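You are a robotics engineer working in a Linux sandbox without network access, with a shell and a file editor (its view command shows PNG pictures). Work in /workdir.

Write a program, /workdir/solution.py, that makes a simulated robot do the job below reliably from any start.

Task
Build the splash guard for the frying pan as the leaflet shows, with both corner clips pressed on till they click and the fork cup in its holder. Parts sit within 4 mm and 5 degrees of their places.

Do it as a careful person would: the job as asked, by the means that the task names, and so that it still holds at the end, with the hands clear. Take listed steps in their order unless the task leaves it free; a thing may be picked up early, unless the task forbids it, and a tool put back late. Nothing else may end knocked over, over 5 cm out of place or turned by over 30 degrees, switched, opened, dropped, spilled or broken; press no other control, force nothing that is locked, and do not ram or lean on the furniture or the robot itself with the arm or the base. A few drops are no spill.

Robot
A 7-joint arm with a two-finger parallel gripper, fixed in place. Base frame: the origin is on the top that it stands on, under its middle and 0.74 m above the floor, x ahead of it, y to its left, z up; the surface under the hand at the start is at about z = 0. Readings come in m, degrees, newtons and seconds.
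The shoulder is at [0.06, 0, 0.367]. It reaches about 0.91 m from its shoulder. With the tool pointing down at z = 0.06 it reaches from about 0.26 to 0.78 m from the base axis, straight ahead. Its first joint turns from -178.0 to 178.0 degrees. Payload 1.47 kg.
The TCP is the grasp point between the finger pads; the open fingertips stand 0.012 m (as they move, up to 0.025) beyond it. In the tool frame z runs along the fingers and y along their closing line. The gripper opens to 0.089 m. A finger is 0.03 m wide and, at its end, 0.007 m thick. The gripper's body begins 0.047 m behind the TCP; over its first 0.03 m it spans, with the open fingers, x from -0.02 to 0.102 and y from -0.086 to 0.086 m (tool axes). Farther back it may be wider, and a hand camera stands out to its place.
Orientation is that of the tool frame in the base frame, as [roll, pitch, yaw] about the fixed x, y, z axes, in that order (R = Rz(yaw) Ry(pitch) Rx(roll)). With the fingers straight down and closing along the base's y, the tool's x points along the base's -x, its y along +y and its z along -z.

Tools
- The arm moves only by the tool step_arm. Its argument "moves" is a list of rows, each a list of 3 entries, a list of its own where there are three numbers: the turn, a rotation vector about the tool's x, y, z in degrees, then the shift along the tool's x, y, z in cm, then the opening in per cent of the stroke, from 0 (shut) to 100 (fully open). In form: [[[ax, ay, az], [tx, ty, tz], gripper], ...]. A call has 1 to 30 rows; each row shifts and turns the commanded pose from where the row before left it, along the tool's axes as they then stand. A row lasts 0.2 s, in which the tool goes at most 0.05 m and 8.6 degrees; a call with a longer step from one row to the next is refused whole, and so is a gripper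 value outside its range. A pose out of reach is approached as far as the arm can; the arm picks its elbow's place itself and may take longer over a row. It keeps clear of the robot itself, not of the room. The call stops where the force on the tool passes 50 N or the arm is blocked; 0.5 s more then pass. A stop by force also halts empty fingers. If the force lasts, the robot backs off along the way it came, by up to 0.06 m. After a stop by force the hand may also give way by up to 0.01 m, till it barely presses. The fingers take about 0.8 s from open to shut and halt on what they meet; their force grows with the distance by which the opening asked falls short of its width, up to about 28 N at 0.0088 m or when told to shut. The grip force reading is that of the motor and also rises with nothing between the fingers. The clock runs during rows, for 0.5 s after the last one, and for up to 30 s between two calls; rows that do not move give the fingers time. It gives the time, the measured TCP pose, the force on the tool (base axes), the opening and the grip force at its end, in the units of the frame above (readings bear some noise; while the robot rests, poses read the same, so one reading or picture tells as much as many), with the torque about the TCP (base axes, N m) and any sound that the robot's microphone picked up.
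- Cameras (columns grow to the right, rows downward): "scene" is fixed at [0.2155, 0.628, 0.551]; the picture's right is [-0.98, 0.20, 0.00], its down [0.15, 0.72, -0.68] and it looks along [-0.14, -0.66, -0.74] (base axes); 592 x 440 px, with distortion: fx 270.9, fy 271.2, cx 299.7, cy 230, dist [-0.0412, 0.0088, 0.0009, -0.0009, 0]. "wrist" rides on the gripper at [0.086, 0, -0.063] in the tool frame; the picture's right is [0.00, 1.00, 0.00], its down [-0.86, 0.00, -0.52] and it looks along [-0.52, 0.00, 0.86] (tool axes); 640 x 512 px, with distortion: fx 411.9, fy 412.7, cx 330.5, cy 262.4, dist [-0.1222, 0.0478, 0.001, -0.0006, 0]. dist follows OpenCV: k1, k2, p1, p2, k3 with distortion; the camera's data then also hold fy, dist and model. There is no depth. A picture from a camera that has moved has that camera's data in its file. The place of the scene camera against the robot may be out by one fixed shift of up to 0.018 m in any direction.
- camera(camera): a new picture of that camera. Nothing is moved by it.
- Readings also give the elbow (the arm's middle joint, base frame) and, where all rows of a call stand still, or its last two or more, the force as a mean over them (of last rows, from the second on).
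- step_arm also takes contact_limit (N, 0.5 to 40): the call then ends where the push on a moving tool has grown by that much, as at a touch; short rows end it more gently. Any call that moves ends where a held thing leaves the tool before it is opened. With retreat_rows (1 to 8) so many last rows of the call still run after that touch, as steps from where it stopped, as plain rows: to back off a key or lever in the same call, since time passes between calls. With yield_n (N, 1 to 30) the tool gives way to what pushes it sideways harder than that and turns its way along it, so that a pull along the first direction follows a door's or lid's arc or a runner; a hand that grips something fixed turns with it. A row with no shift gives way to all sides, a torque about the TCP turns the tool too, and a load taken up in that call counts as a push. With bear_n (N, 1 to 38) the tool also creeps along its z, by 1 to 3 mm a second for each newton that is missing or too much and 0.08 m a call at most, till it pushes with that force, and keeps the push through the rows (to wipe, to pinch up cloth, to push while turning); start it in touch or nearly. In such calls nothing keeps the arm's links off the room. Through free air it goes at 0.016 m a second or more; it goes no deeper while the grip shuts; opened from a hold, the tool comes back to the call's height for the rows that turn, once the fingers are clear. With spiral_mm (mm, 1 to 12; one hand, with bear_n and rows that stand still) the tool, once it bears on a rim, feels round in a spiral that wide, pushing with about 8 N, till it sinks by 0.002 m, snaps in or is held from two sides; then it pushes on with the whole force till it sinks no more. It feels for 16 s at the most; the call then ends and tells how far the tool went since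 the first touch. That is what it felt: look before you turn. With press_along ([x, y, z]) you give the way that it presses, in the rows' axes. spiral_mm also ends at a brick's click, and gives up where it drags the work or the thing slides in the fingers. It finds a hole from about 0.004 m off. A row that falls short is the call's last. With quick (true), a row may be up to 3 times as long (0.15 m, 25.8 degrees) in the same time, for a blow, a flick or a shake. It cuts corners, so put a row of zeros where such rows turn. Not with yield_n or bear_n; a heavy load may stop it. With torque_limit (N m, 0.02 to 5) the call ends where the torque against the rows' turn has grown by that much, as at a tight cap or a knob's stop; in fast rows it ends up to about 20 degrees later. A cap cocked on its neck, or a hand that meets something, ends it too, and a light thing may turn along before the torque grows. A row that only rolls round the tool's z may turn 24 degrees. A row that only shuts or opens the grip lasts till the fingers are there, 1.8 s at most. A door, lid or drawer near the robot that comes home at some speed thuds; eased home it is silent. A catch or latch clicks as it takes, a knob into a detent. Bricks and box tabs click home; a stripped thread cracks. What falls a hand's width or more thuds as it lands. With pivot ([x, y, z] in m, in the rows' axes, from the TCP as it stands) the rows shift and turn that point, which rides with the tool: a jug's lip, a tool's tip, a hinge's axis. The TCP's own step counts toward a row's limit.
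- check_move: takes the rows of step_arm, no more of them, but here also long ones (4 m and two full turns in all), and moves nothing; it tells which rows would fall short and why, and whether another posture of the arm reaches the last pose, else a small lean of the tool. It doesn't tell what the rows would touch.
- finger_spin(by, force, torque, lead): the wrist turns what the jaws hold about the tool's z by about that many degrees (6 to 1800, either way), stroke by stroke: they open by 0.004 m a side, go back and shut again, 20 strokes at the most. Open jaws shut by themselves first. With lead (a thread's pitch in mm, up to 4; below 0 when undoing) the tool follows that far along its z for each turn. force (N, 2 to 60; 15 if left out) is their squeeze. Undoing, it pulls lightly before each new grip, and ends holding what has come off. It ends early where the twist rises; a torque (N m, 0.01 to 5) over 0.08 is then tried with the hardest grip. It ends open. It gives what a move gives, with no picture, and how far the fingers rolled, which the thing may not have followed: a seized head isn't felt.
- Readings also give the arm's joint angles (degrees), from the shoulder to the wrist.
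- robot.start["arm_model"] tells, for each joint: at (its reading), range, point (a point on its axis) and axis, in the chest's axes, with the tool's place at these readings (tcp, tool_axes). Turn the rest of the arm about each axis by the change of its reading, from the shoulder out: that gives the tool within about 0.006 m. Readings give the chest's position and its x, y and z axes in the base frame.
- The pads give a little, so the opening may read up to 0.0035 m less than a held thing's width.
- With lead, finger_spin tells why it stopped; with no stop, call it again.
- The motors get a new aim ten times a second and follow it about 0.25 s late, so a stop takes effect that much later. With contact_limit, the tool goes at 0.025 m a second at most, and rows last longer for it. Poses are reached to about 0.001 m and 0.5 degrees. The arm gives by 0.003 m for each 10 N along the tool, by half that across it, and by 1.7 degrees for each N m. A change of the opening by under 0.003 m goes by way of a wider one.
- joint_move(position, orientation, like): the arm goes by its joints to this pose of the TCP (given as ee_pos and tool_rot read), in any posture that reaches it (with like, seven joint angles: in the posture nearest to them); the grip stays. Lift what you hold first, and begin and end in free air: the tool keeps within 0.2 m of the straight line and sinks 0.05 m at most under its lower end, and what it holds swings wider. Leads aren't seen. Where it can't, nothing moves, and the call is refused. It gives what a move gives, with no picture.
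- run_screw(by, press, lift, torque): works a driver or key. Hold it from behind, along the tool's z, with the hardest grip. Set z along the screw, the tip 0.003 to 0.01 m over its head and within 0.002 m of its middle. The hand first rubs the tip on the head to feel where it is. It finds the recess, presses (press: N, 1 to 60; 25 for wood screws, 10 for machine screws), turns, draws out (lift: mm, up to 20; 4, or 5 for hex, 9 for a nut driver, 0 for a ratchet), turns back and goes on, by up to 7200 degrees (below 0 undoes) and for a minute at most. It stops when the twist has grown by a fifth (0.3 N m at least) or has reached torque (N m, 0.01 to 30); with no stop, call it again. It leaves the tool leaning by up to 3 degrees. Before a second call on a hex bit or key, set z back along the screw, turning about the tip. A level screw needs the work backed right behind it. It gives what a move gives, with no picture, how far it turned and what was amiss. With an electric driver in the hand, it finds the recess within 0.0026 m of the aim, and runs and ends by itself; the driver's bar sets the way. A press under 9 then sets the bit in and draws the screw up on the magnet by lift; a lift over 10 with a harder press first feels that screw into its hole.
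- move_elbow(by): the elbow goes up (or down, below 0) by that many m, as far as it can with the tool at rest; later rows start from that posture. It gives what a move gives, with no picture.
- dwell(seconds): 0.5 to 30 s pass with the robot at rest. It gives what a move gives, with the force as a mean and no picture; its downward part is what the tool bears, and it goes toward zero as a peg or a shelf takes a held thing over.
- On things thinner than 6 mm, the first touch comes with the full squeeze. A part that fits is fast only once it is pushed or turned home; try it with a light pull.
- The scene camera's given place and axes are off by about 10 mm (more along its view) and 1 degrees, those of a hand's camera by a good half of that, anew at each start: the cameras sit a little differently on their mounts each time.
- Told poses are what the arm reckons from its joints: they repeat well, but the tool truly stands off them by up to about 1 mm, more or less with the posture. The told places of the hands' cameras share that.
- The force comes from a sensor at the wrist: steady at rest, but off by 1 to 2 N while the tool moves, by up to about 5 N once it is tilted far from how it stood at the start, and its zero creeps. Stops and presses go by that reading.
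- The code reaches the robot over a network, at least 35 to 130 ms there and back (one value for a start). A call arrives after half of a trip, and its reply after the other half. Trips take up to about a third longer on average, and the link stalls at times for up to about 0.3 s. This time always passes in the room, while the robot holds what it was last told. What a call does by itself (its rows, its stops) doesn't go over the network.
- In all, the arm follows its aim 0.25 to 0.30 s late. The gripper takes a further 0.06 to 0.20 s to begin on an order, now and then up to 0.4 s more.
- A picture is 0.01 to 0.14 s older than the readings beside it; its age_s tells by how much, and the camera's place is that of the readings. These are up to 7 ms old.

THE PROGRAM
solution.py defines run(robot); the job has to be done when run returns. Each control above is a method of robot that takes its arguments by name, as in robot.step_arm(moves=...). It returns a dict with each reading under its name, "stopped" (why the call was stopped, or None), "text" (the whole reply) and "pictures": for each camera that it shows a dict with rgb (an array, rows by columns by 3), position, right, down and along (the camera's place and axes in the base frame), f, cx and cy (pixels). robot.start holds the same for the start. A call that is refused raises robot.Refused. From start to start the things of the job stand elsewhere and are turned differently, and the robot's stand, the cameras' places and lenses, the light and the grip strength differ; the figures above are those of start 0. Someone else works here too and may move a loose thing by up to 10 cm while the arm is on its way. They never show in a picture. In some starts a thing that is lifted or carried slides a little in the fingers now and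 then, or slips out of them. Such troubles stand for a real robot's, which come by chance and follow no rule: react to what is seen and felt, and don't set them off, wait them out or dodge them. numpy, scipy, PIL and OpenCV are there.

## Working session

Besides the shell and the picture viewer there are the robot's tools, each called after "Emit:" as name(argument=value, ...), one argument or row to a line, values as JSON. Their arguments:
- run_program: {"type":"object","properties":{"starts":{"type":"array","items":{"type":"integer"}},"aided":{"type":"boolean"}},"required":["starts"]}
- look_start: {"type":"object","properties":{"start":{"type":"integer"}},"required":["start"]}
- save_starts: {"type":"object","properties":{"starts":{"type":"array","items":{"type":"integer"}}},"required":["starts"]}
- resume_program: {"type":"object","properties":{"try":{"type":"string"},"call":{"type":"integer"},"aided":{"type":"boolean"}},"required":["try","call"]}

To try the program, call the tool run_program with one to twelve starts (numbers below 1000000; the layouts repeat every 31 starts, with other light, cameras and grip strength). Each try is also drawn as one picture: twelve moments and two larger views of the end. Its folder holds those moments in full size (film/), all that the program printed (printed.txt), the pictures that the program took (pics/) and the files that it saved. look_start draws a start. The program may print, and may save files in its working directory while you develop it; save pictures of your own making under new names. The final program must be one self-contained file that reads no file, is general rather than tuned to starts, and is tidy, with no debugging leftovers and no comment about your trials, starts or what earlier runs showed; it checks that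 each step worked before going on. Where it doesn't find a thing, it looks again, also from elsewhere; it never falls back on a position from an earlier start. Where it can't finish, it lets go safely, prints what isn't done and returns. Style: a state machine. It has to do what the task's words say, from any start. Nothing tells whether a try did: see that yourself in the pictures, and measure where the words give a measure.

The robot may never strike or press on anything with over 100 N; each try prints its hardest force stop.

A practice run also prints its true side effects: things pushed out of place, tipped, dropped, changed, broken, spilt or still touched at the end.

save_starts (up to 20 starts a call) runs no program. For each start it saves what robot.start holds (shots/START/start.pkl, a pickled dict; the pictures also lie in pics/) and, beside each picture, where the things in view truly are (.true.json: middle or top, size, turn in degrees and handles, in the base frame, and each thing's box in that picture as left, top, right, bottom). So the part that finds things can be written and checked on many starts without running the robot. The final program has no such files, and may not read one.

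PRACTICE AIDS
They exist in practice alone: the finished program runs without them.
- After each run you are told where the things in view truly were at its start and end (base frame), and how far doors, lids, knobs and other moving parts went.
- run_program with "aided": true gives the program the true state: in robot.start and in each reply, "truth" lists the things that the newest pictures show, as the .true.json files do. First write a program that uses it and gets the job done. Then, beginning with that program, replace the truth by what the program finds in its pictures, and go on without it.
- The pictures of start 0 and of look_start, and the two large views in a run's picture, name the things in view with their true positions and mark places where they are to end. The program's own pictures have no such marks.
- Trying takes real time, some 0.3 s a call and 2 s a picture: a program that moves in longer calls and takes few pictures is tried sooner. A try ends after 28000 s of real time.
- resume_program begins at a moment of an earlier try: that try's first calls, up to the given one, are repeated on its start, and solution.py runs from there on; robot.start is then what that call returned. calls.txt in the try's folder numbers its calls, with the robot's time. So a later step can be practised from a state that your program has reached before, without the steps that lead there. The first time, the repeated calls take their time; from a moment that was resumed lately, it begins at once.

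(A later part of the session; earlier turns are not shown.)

```bash
mkdir -p /workdir/dev; cd /workdir; cat > dev/base.py <<'E'
import numpy as np, cv2, pickle, time
from scipy.spatial.transform import Rotation as Rot
def rpy(a): return Rot.from_euler('xyz',a,degrees=True).as_matrix()
def to_rpy(R): return Rot.from_matrix(R).as_euler('xyz',degrees=True)
def Rz(a): return rpy([0,0,a])
def Ry(a): return rpy([0,a,0])
def Rx(a): return rpy([a,0,0])
DOWN=np.diag([-1.,1,-1])
CAMP=np.array([0.086,0,-0.063])
CAMZ=np.array([-0.5165,0,0.8563])
class Arm:
    def __init__(s,robot):
        s.r=robot; s.last=robot.start; s.g=100; s.n=0
    @property
    def p(s): return np.array(s.last['ee_pos'])
    @property
    def R(s): return rpy(s.last['tool_rot'])
    def rows(s,p,R,g=None,v=0.045,w=8,p0=None,R0=None):
        p0=s.p if p0 is None else p0; R0=s.R if R0 is None else R0
        g=s.g if g is None else g
        rv=Rot.from_matrix(R0.T@R).as_rotvec()
        n=int(max(1,np.ceil(np.linalg.norm(p-p0)/v),np.ceil(np.degrees(np.linalg.norm(rv))/w)))
        out=[];Rc=R0
        for i in range(n):
            out.append([list(np.degrees(rv/n)),list(Rc.T@(p-p0)/n*100),g])
            Rc=Rc@Rot.from_rotvec(rv/n).as_matrix()
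        return out
    def go(s,p,R=None,g=None,v=0.045,w=8,**k):
        R=s.R if R is None else R
        if g is not None: s.g=g
        rows=s.rows(np.array(p,float),R,v=v,w=w)
        while rows:
            s.last=s.r.step_arm(moves=rows[:30],**k); rows=rows[30:]
            if s.last['stopped']: print('STOP',s.last['text']);break
        return s.last
    def jm(s,p,R,like=None):
        k={} if like is None else {'like':list(like)}
        s.last=s.r.joint_move(position=list(map(float,p)),orientation=list(map(float,to_rpy(R))),**k)
        if s.last['stopped']: print('STOP',s.last['text'])
        return s.last
    def snap(s,name,cam='wrist'):
        r=s.r.camera(camera=cam)
        d=dict(r); d['arm']={k:v for k,v in s.last.items() if k!='pictures'}
        pickle.dump(d,open(f'{name}.pkl','wb'))
        return r
def view_pose(target,dist,yaw,pitch=0):
    R=Rz(yaw)@DOWN@Ry(pitch)
    c=np.array(target)-R@CAMZ*dist
    return c-R@CAMP,R
E
cat > dev/e1.py <<'E'
def run(robot):
    a=Arm(robot)
    r=a.go(a.p+[0,0,0.05]); print(r['text']); print(r.keys(), r['pictures'].keys())
    r=a.snap('a0'); print(r['text']); print(r.keys())
    # leaflet
    p,R=view_pose([0.0,0.54,0.14],0.36,180,-10)
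    print(p,to_rpy(R))
    r=a.jm(p,R); print(r['text']); a.snap('leaf')
    for i,(y,z,x) in enumerate([(0.44,0.2,-0.03),(0.64,0.2,-0.06),(0.44,0.08,0.06),(0.64,0.08,0.02)]):
        p,R=view_pose([x,y,z],0.24,180,-10)
        r=a.go(p,R); print(p,r['ee_pos'],r['tool_rot']); a.snap(f'leaf{i}')
E
cat dev/base.py dev/e1.py > solution.py; python3 -c "
exec(open('solution.py').read())
for pt in (-10,10):
  p,R=view_pose([0.0,0.54,0.14],0.36,180,pt); print(p,R@CAMZ,R[:,2])
"
```

```text
[0.14101203 0.54       0.36418743] [-6.57348139e-01  8.05019294e-17 -7.53601595e-01] [-1.73648178e-01  2.12657685e-17 -9.84807753e-01]
[0.05583135 0.54       0.39889623] [-3.59958270e-01  4.40821743e-17 -9.32980163e-01] [ 1.73648178e-01 -2.12657685e-17 -9.84807753e-01]
```

```bash
cd /workdir; sed -i 's/180,-10/180,-22/g' dev/e1.py; cat dev/base.py dev/e1.py > solution.py
```

```text
(no output)
```

Emit:
run_program(
  starts=[1],
  aided=true,
)

```text
start 1: the program ran to its end; ended at 14 s after 12 calls; force stops 0; side effects: none; picture: runs/004_start1/film.png
truly, at the start (base frame, m): splash guard foot middle [0.357, 0.285, 0.033], turned 84.0 degrees; wide guard panel middle [0.367, -0.083, 0.083], turned 0.0 degrees; guard wing middle [0.367, -0.028, 0.083], turned 180.0 degrees; guard wing middle [0.367, 0.027, 0.083], turned 180.0 degrees; fork cup middle [0.293, 0.537, 0.051], turned -56.0 degrees; corner clip middle [0.521, 0.616, 0.012], turned 144.0 degrees; corner clip middle [0.415, 0.597, 0.02], turned 97.0 degrees; teal clip board middle [0.36, 0.565, 0.004], turned 90.0 degrees; splash guard leaflet middle [0.0, 0.539, 0.133], turned 103.0 degrees
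truly, at the end (base frame, m): splash guard foot middle [0.357, 0.285, 0.033], turned 84.0 degrees; guard wing middle [0.367, 0.027, 0.083], turned 180.0 degrees; fork cup middle [0.293, 0.537, 0.051], turned -56.0 degrees; splash guard leaflet middle [0.0, 0.539, 0.133], turned 103.0 degrees; teal clip board middle [0.36, 0.565, 0.004], turned 90.0 degrees
clock: 1.0
ee_pos: [0.3133, 0.3347, 0.3628]
tool_rot: [180.0, 0.0, 179.9]
ft_force: [0.2, 0.3, 0.0]
moment: [-0.04, 0.02, 0.0]
gripper_width: 0.0887
grasp_force: 0.2
joint angles: [46.3, -10.8, 6.1, 122.5, 1.2, 68.2, -128.1]
elbow: [0.0529, 0.0009, 0.6651]
joints allow a turn about the tool's z of: [310.0, -50.0]
chest position: [-0.0002, 0.0001, 0.367]
chest axes: [[1.0, 0.0, 0.0], [0.0, 1.0, 0.0], [0.0, 0.0, 1.0]]
dict_keys(['stopped', 'text', 'clock', 'ee_pos', 'tool_rot', 'ft_force', 'moment', 'gripper_width', 'grasp_force', 'joint angles', 'elbow', "joints allow a turn about the tool's z of", 'chest position', 'chest axes', 'truth', 'pictures']) dict_keys([])
taken
dict_keys(['stopped', 'text', 'taken', 'truth', 'pictures'])
[0.18454176 0.54       0.32997035] [ 1.80000000e+02  2.20000000e+01 -1.27222187e-14]
clock: 5.5
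ee_pos: [0.1848, 0.5405, 0.3298]
tool_rot: [-179.7, 22.0, 0.0]
ft_force: [0.4, 0.2, 0.0]
moment: [-0.05, 0.03, 0.01]
gripper_width: 0.0887
grasp_force: 0.1
joint angles: [93.0, 25.0, -31.0, 87.5, 32.5, 82.8, 55.7]
elbow: [0.079, 0.166, 0.6141]
chest position: [-0.0002, 0.0001, 0.367]
chest axes: [[1.0, 0.0, 0.0], [0.0, 1.0, 0.0], [0.0, 0.0, 1.0]]
[0.05858183 0.44       0.31791476] [0.0595, 0.4395, 0.3181] [179.8, 22.1, -0.2]
[0.02858183 0.64       0.31791476] [0.0276, 0.6402, 0.3171] [179.9, 21.8, 0.0]
[0.14858183 0.44       0.19791476] [0.1488, 0.4399, 0.1988] [-179.8, 22.0, 0.1]
[0.10858183 0.64       0.19791476] [0.1079, 0.6396, 0.198] [179.9, 22.3, 0.0]
```

```bash
cd /workdir; ls -R runs/004_start1; cat runs/004_start1/calls.txt | cut -c1-200; python3 - <<'E'
import pickle,cv2,numpy as np
ims=[pickle.load(open(f'/workdir/runs/004_start1/{n}.pkl','rb'))['pictures']['wrist']['rgb'][:,:,::-1] for n in ['leaf','leaf0','leaf1','leaf2','leaf3']]
cv2.imwrite('/workdir/pics/l0.png',cv2.resize(ims[0],None,fx=2.5,fy=2.5,interpolation=cv2.INTER_CUBIC))
cv2.imwrite('/workdir/pics/l1.png',cv2.resize(np.vstack([np.hstack(ims[1:3]),np.hstack(ims[3:5])]),None,fx=1.5,fy=1.5,interpolation=cv2.INTER_CUBIC))
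E
```

```text
runs/004_start1:
a0.pkl
calls.txt
film
film.png
leaf.pkl
leaf0.pkl
leaf1.pkl
leaf2.pkl
leaf3.pkl
pics
printed.txt
solution.py

runs/004_start1/film:
00_0s.png
01_0s.png
02_6s.png
03_6s.png
04_6s.png
05_6s.png
06_12s.png
07_12s.png
08_12s.png
09_12s.png
10_14s.png
11_14s.png

runs/004_start1/pics:
000_scene.json
000_scene.png
000_wrist.json
000_wrist.png
002_wrist.json
002_wrist.png
005_wrist.json
005_wrist.png
007_wrist.json
007_wrist.png
009_wrist.json
009_wrist.png
012_wrist.json
012_wrist.png
014_wrist.json
014_wrist.png
1 1.0 s step_arm
2 1.1 s camera
3 5.5 s joint_move
4 5.6 s camera
5 7.8 s step_arm
6 7.9 s camera
7 9.7 s step_arm
8 9.7 s camera
9 11.6 s step_arm
10 11.6 s camera
11 14.0 s step_arm
12 14.1 s camera
```

View /workdir/pics/l0.png

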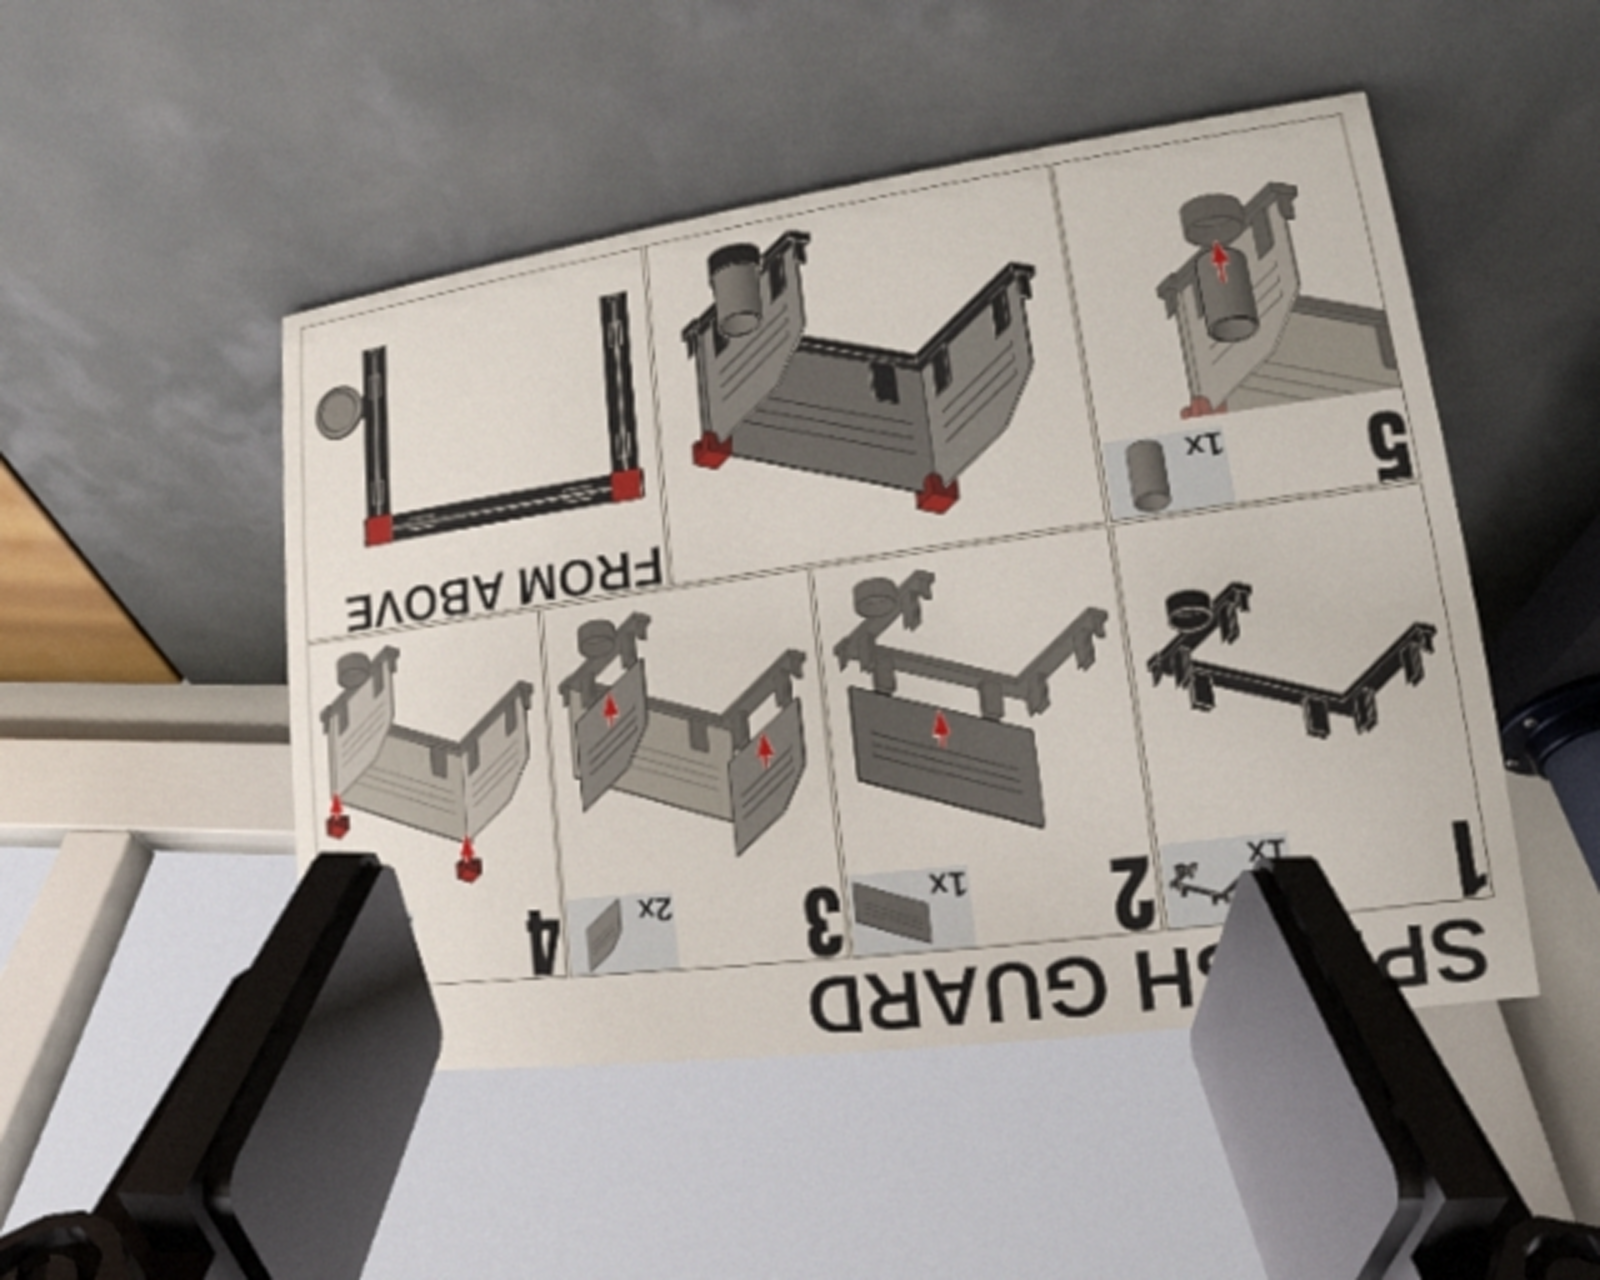

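View /workdir/pics/l1.png

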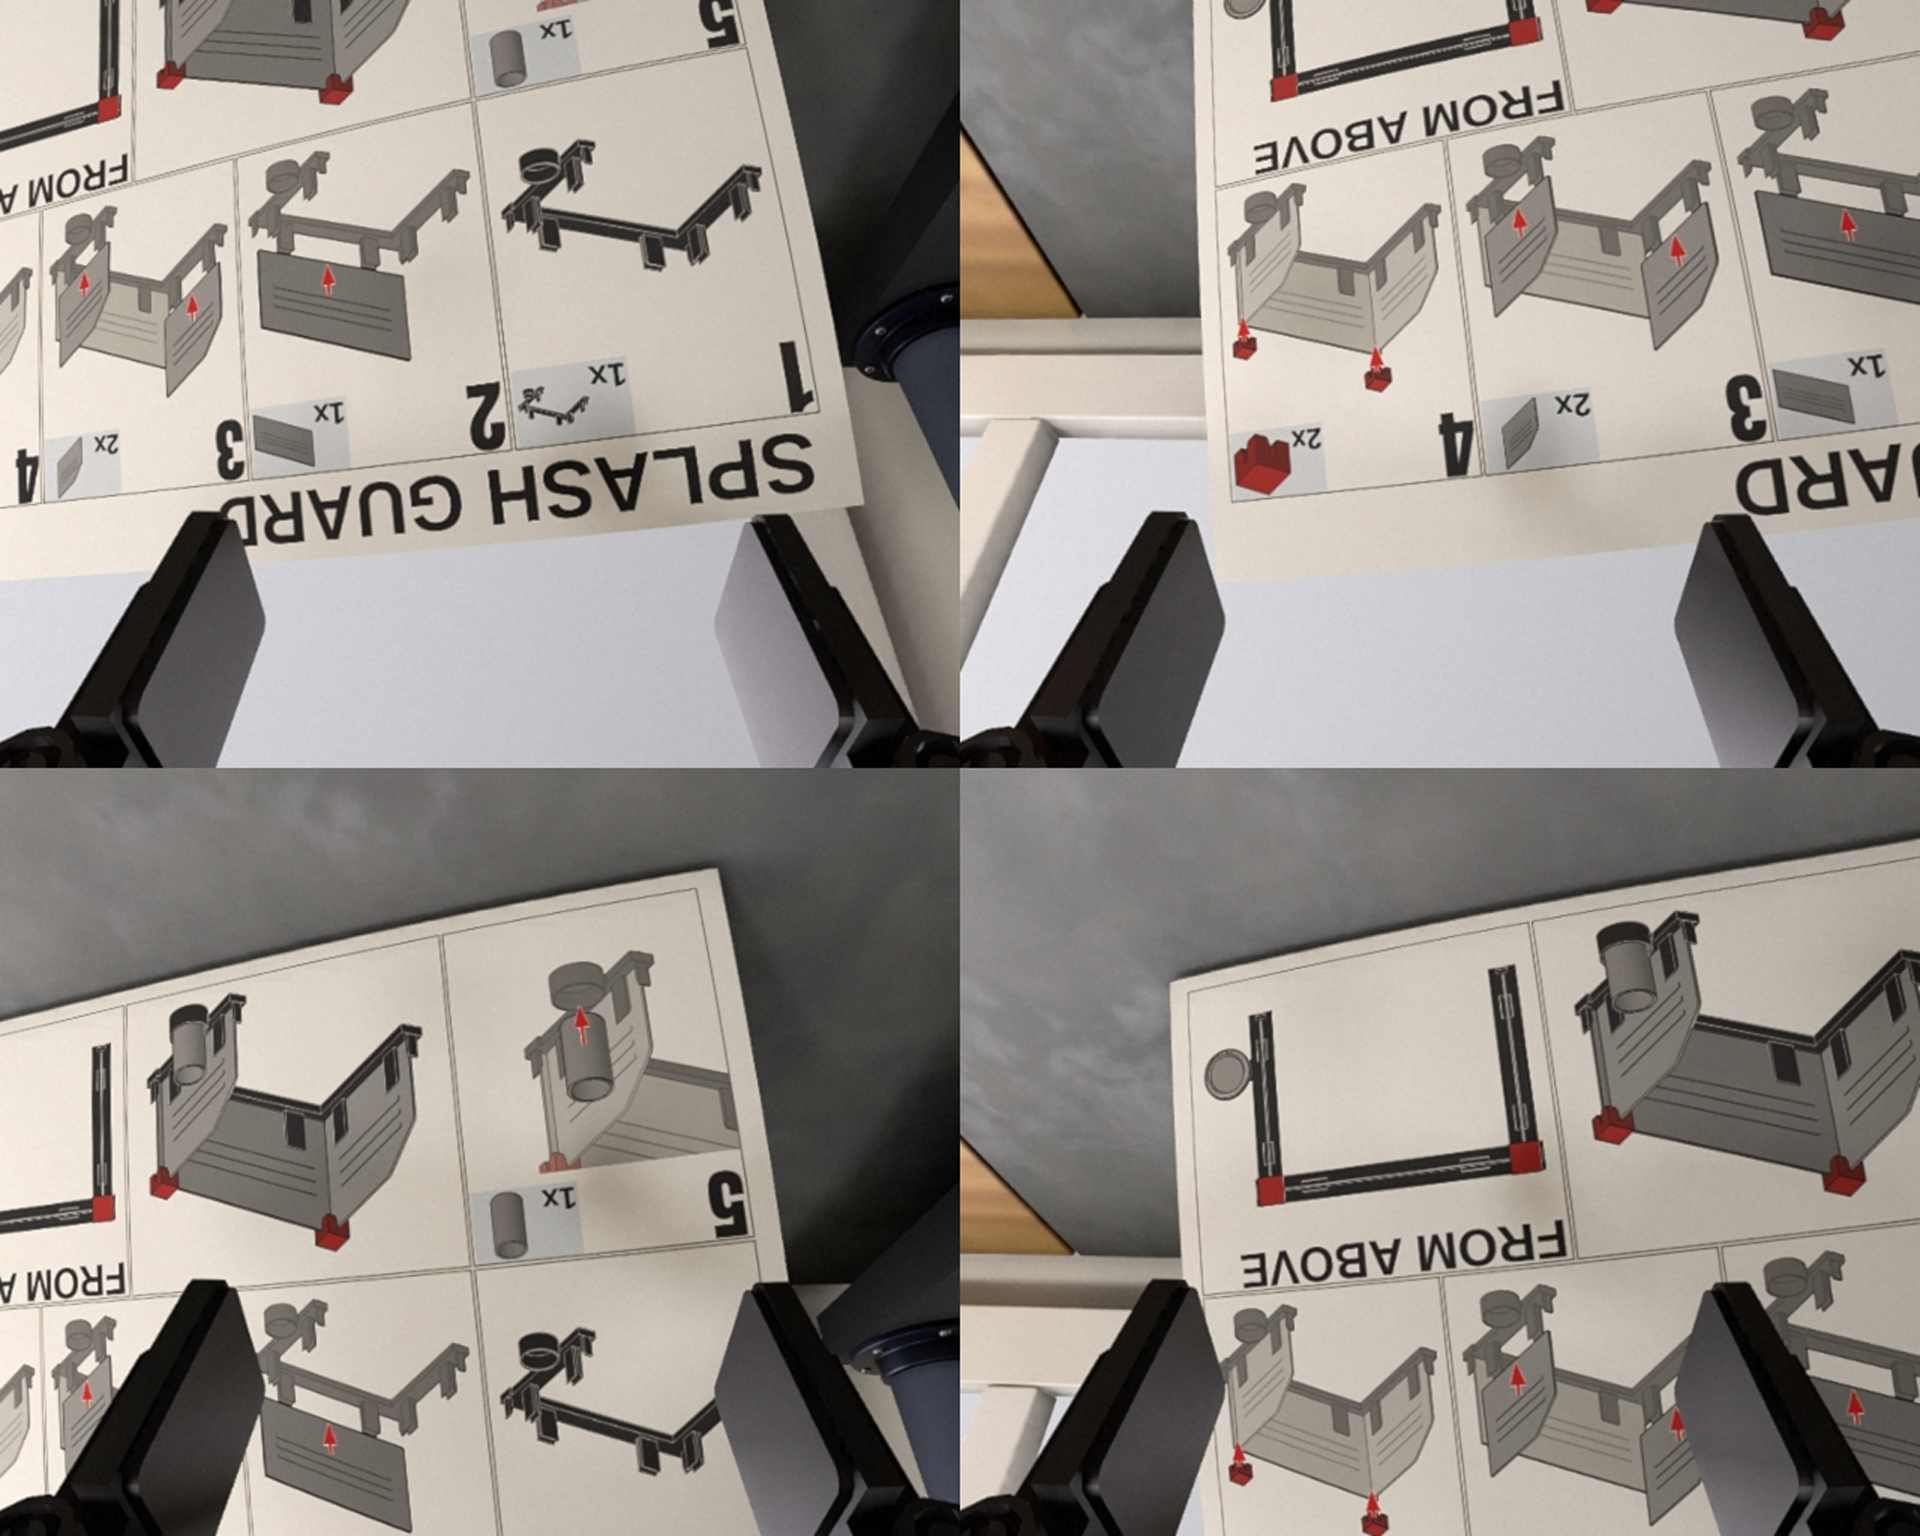

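```bash
cd /workdir; cat > dev/e2.py <<'E'
def run(robot):
    a=Arm(robot)
    def V(name,t,d,yaw,pitch,jm=False):
        p,R=view_pose(t,d,yaw,pitch)
        r=a.jm(p,R) if jm else a.go(p,R)
        print(name,np.round(p,3),r['ee_pos'],r['tool_rot'],r['joint angles'],r['ft_force']); a.snap(name)
    V('f0',[0.38,0.285,0.0],0.42,0,31)
    V('f1',[0.38,0.285,0.0],0.40,0,0)
    V('f2',[0.30,0.18,0.03],0.20,0,0)
    V('f3',[0.30,0.38,0.03],0.20,0,0)
    V('f4',[0.43,0.42,0.03],0.20,0,0)
    V('f5',[0.43,0.16,0.03],0.22,0,0)
    V('f6',[0.30,0.20,0.03],0.18,0,28)
    V('f7',[0.30,0.38,0.03],0.18,0,28)
    V('f8',[0.42,0.42,0.03],0.18,0,28)
    V('f9',[0.42,0.42,0.03],0.20,80,0)
    V('f10',[0.29,0.38,0.03],0.19,80,0)
    V('f11',[0.29,0.38,0.03],0.19,80,-25)
    a.go(a.p+[0,0,0.1])
    V('c0',[0.45,0.597,0.02],0.18,0,0)
    V('c1',[0.425,0.597,0.03],0.16,80,-30)
    V('c2',[0.53,0.616,0.02],0.16,80,-30)
    a.go(a.p+[0,0,0.1])
    V('u0',[0.31,0.537,0.06],0.22,0,0)
    a.go(a.p+[0,0,0.15])
    V('p0',[0.367,0.0,0.08],0.40,-90,-10)
    V('p1',[0.367,-0.03,0.08],0.36,-90,25)
    V('p2',[0.40,-0.03,0.1],0.34,0,0)
    V('p3',[0.38,-0.03,0.1],0.34,0,28)
    V('p4',[0.38,-0.03,0.1],0.34,-45,0)
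E
cat dev/base.py dev/e2.py > solution.py
```

```text
(no output)
```

Emit:
run_program(
  starts=[1],
  aided=true,
)

```text
start 1: the program ran to its end; ended at 46 s after 45 calls; force stops 0; side effects: none; picture: runs/005_start1/film.png
truly, at the start (base frame, m): splash guard foot middle [0.357, 0.285, 0.033], turned 84.0 degrees; wide guard panel middle [0.367, -0.083, 0.083], turned 0.0 degrees; guard wing middle [0.367, -0.028, 0.083], turned 180.0 degrees; guard wing middle [0.367, 0.027, 0.083], turned 180.0 degrees; fork cup middle [0.293, 0.537, 0.051], turned -56.0 degrees; corner clip middle [0.521, 0.616, 0.012], turned 144.0 degrees; corner clip middle [0.415, 0.597, 0.02], turned 97.0 degrees; teal clip board middle [0.36, 0.565, 0.004], turned 90.0 degrees; splash guard leaflet middle [0.0, 0.539, 0.133], turned 103.0 degrees
truly, at the end (base frame, m): splash guard foot middle [0.357, 0.285, 0.033], turned 84.0 degrees; wide guard panel middle [0.367, -0.083, 0.083], turned 0.0 degrees; guard wing middle [0.367, -0.028, 0.083], turned 180.0 degrees; guard wing middle [0.367, 0.027, 0.083], turned 180.0 degrees; fork cup middle [0.293, 0.537, 0.051], turned -56.0 degrees; corner clip middle [0.521, 0.616, 0.012], turned 144.0 degrees; corner clip middle [0.345, 0.549, 0.02], turned 94.0 degrees; slotted panel board middle [0.367, -0.03, 0.019], turned 90.0 degrees
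8] [179.9, 0.0, -179.7] [38.7, -10.9, 0.4, 166.3, 0.2, 24.5, -141.4] [-0.1, 0.0, 0.1]
f3 [0.283 0.38  0.138] [0.2829, 0.3815, 0.1379] [-179.8, 0.1, -179.8] [48.7, 14.5, 10.7, 134.6, -5.5, 31.4, -116.3] [-0.1, 0.0, 0.0]
f4 [0.413 0.42  0.138] [0.4141, 0.4183, 0.1378] [-179.8, 0.0, 179.8] [43.6, 30.1, 6.6, 109.6, -5.2, 40.8, -126.5] [0.1, 0.1, -0.2]
f5 [0.402 0.16  0.155] [0.4012, 0.1595, 0.1551] [179.7, -0.2, 179.8] [21.9, 1.7, 3.0, 147.9, 0.5, 30.5, -155.3] [0.0, 0.0, 0.0]
f6 [0.337 0.2   0.114] [0.3366, 0.2005, 0.1141] [-179.7, -27.7, -179.9] [25.7, 18.0, 3.1, 133.3, 14.4, 54.4, -162.4] [0.5, 0.5, 0.1]
f7 [0.337 0.38  0.114] [0.3369, 0.3796, 0.1131] [-180.0, -28.2, 179.9] [36.6, 33.9, 9.7, 108.6, 16.8, 59.3, -145.5] [0.7, 0.1, 0.0]
f8 [0.457 0.42  0.114] [0.4575, 0.4194, 0.1149] [179.7, -28.2, 180.0] [34.1, 54.5, 8.6, 71.0, 11.4, 76.8, -144.4] [0.3, 0.4, -0.1]
f9 [0.417 0.403 0.138] [0.4168, 0.4038, 0.1379] [-179.9, 0.2, -100.0] [-6.7, 54.0, 65.4, 108.1, -58.5, 59.6, -175.3] [-0.3, 0.1, -0.2]
f10 [0.288 0.368 0.13 ] [0.2873, 0.367, 0.1298] [-179.7, -0.3, -100.2] [-13.8, 44.9, 72.5, 131.9, -60.5, 51.3, -159.7] [-0.1, -0.1, 0.1]
f11 [0.281 0.328 0.115] [0.281, 0.3277, 0.1154] [179.6, 25.1, -100.1] [-32.1, 42.2, 65.4, 148.3, -102.9, 16.6, -137.3] [-0.1, 0.5, 0.1]
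c0 [0.443 0.597 0.111] [0.4436, 0.5967, 0.1114] [179.9, 0.0, 179.8] [40.9, 73.4, 41.4, 46.0, -42.0, 71.4, -108.8] [0.2, 0.2, 0.3]
c1 [0.419 0.563 0.096] [0.4197, 0.5642, 0.0969] [-179.9, 30.0, -99.7] [10.8, 64.5, 49.3, 96.3, -72.1, 21.3, -164.5] [0.1, 0.4, 0.2]
c2 [0.524 0.582 0.086] [0.492, 0.5764, 0.0878] [-179.8, 29.8, -99.8] [3.7, 90.9, 75.2, 79.7, -90.6, 45.5, -175.7] [-0.2, 0.8, -0.1]
u0 [0.282 0.537 0.185] [0.2825, 0.5373, 0.1861] [-180.0, 0.1, -180.0] [13.6, 67.5, 79.9, 94.7, -68.1, 78.9, -75.8] [-0.5, 0.1, 0.0]
p0 [0.367 0.167 0.334] [0.3657, 0.167, 0.3344] [-179.9, 9.9, 90.0] [-63.8, 54.6, 119.6, 130.1, -47.8, 95.8, -15.7] [0.1, -0.6, -0.2]
p1 [ 0.367 -0.043  0.345] [0.3664, -0.0423, 0.3445] [179.8, -25.0, 90.1] [-103.4, 98.1, 124.2, 135.4, -49.3, 103.5, -47.4] [-0.1, 0.8, 0.2]
p2 [ 0.31  -0.03   0.328] [0.3113, -0.0304, 0.3283] [-179.9, -0.1, 179.8] [-89.7, 101.5, 136.1, 145.5, -55.3, 124.4, -118.0] [0.2, 0.1, -0.1]
p3 [ 0.408 -0.03   0.344] [0.4077, -0.0292, 0.3435] [180.0, -28.3, -179.9] [-67.4, 83.0, 116.8, 105.8, -49.3, 131.9, -122.7] [0.4, 0.2, -0.3]
p4 [0.317 0.033 0.328] [0.3164, 0.0334, 0.3267] [179.7, 0.2, 135.1] [-91.4, 85.7, 132.4, 147.6, -50.7, 107.0, -71.0] [-0.1, 0.2, -0.1]
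```

```bash
cd /workdir; cat > dev/mont.py <<'E'
import pickle,cv2,numpy as np,sys
def load(run,n):
    d=pickle.load(open(f'/workdir/runs/{run}/{n}.pkl','rb')); return d
def mont(run,names,out,cols=2,scale=1.5,gamma=1.0,crop=None):
    ims=[]
    for n in names:
        im=list(load(run,n)['pictures'].values())[0]['rgb'][:,:,::-1]
        im=(255*(im/255.)**gamma).astype(np.uint8)
        if crop: im=im[crop[1]:crop[3],crop[0]:crop[2]]
        im=cv2.resize(im,None,fx=scale,fy=scale,interpolation=cv2.INTER_CUBIC)
        cv2.putText(im,n,(5,25),0,0.9,(0,255,255),2); ims.append(im)
    while len(ims)%cols: ims.append(ims[0]*0)
    cv2.imwrite(out,np.vstack([np.hstack(ims[i:i+cols]) for i in range(0,len(ims),cols)]))
E
python3 -c "
import sys; sys.path.insert(0,'dev')
from mont import *
mont('005_start1',['f0','f1','f2','f3'],'pics/m0.png',gamma=0.6)
mont('005_start1',['f4','f8','f9','f11'],'pics/m1.png',gamma=0.6)
mont('005_start1',['c0','c1','c2','u0'],'pics/m2.png',gamma=0.8)
mont('005_start1',['p0','p1','p2','p3'],'pics/m3.png',gamma=0.8)
"
```

```text
(no output)
```

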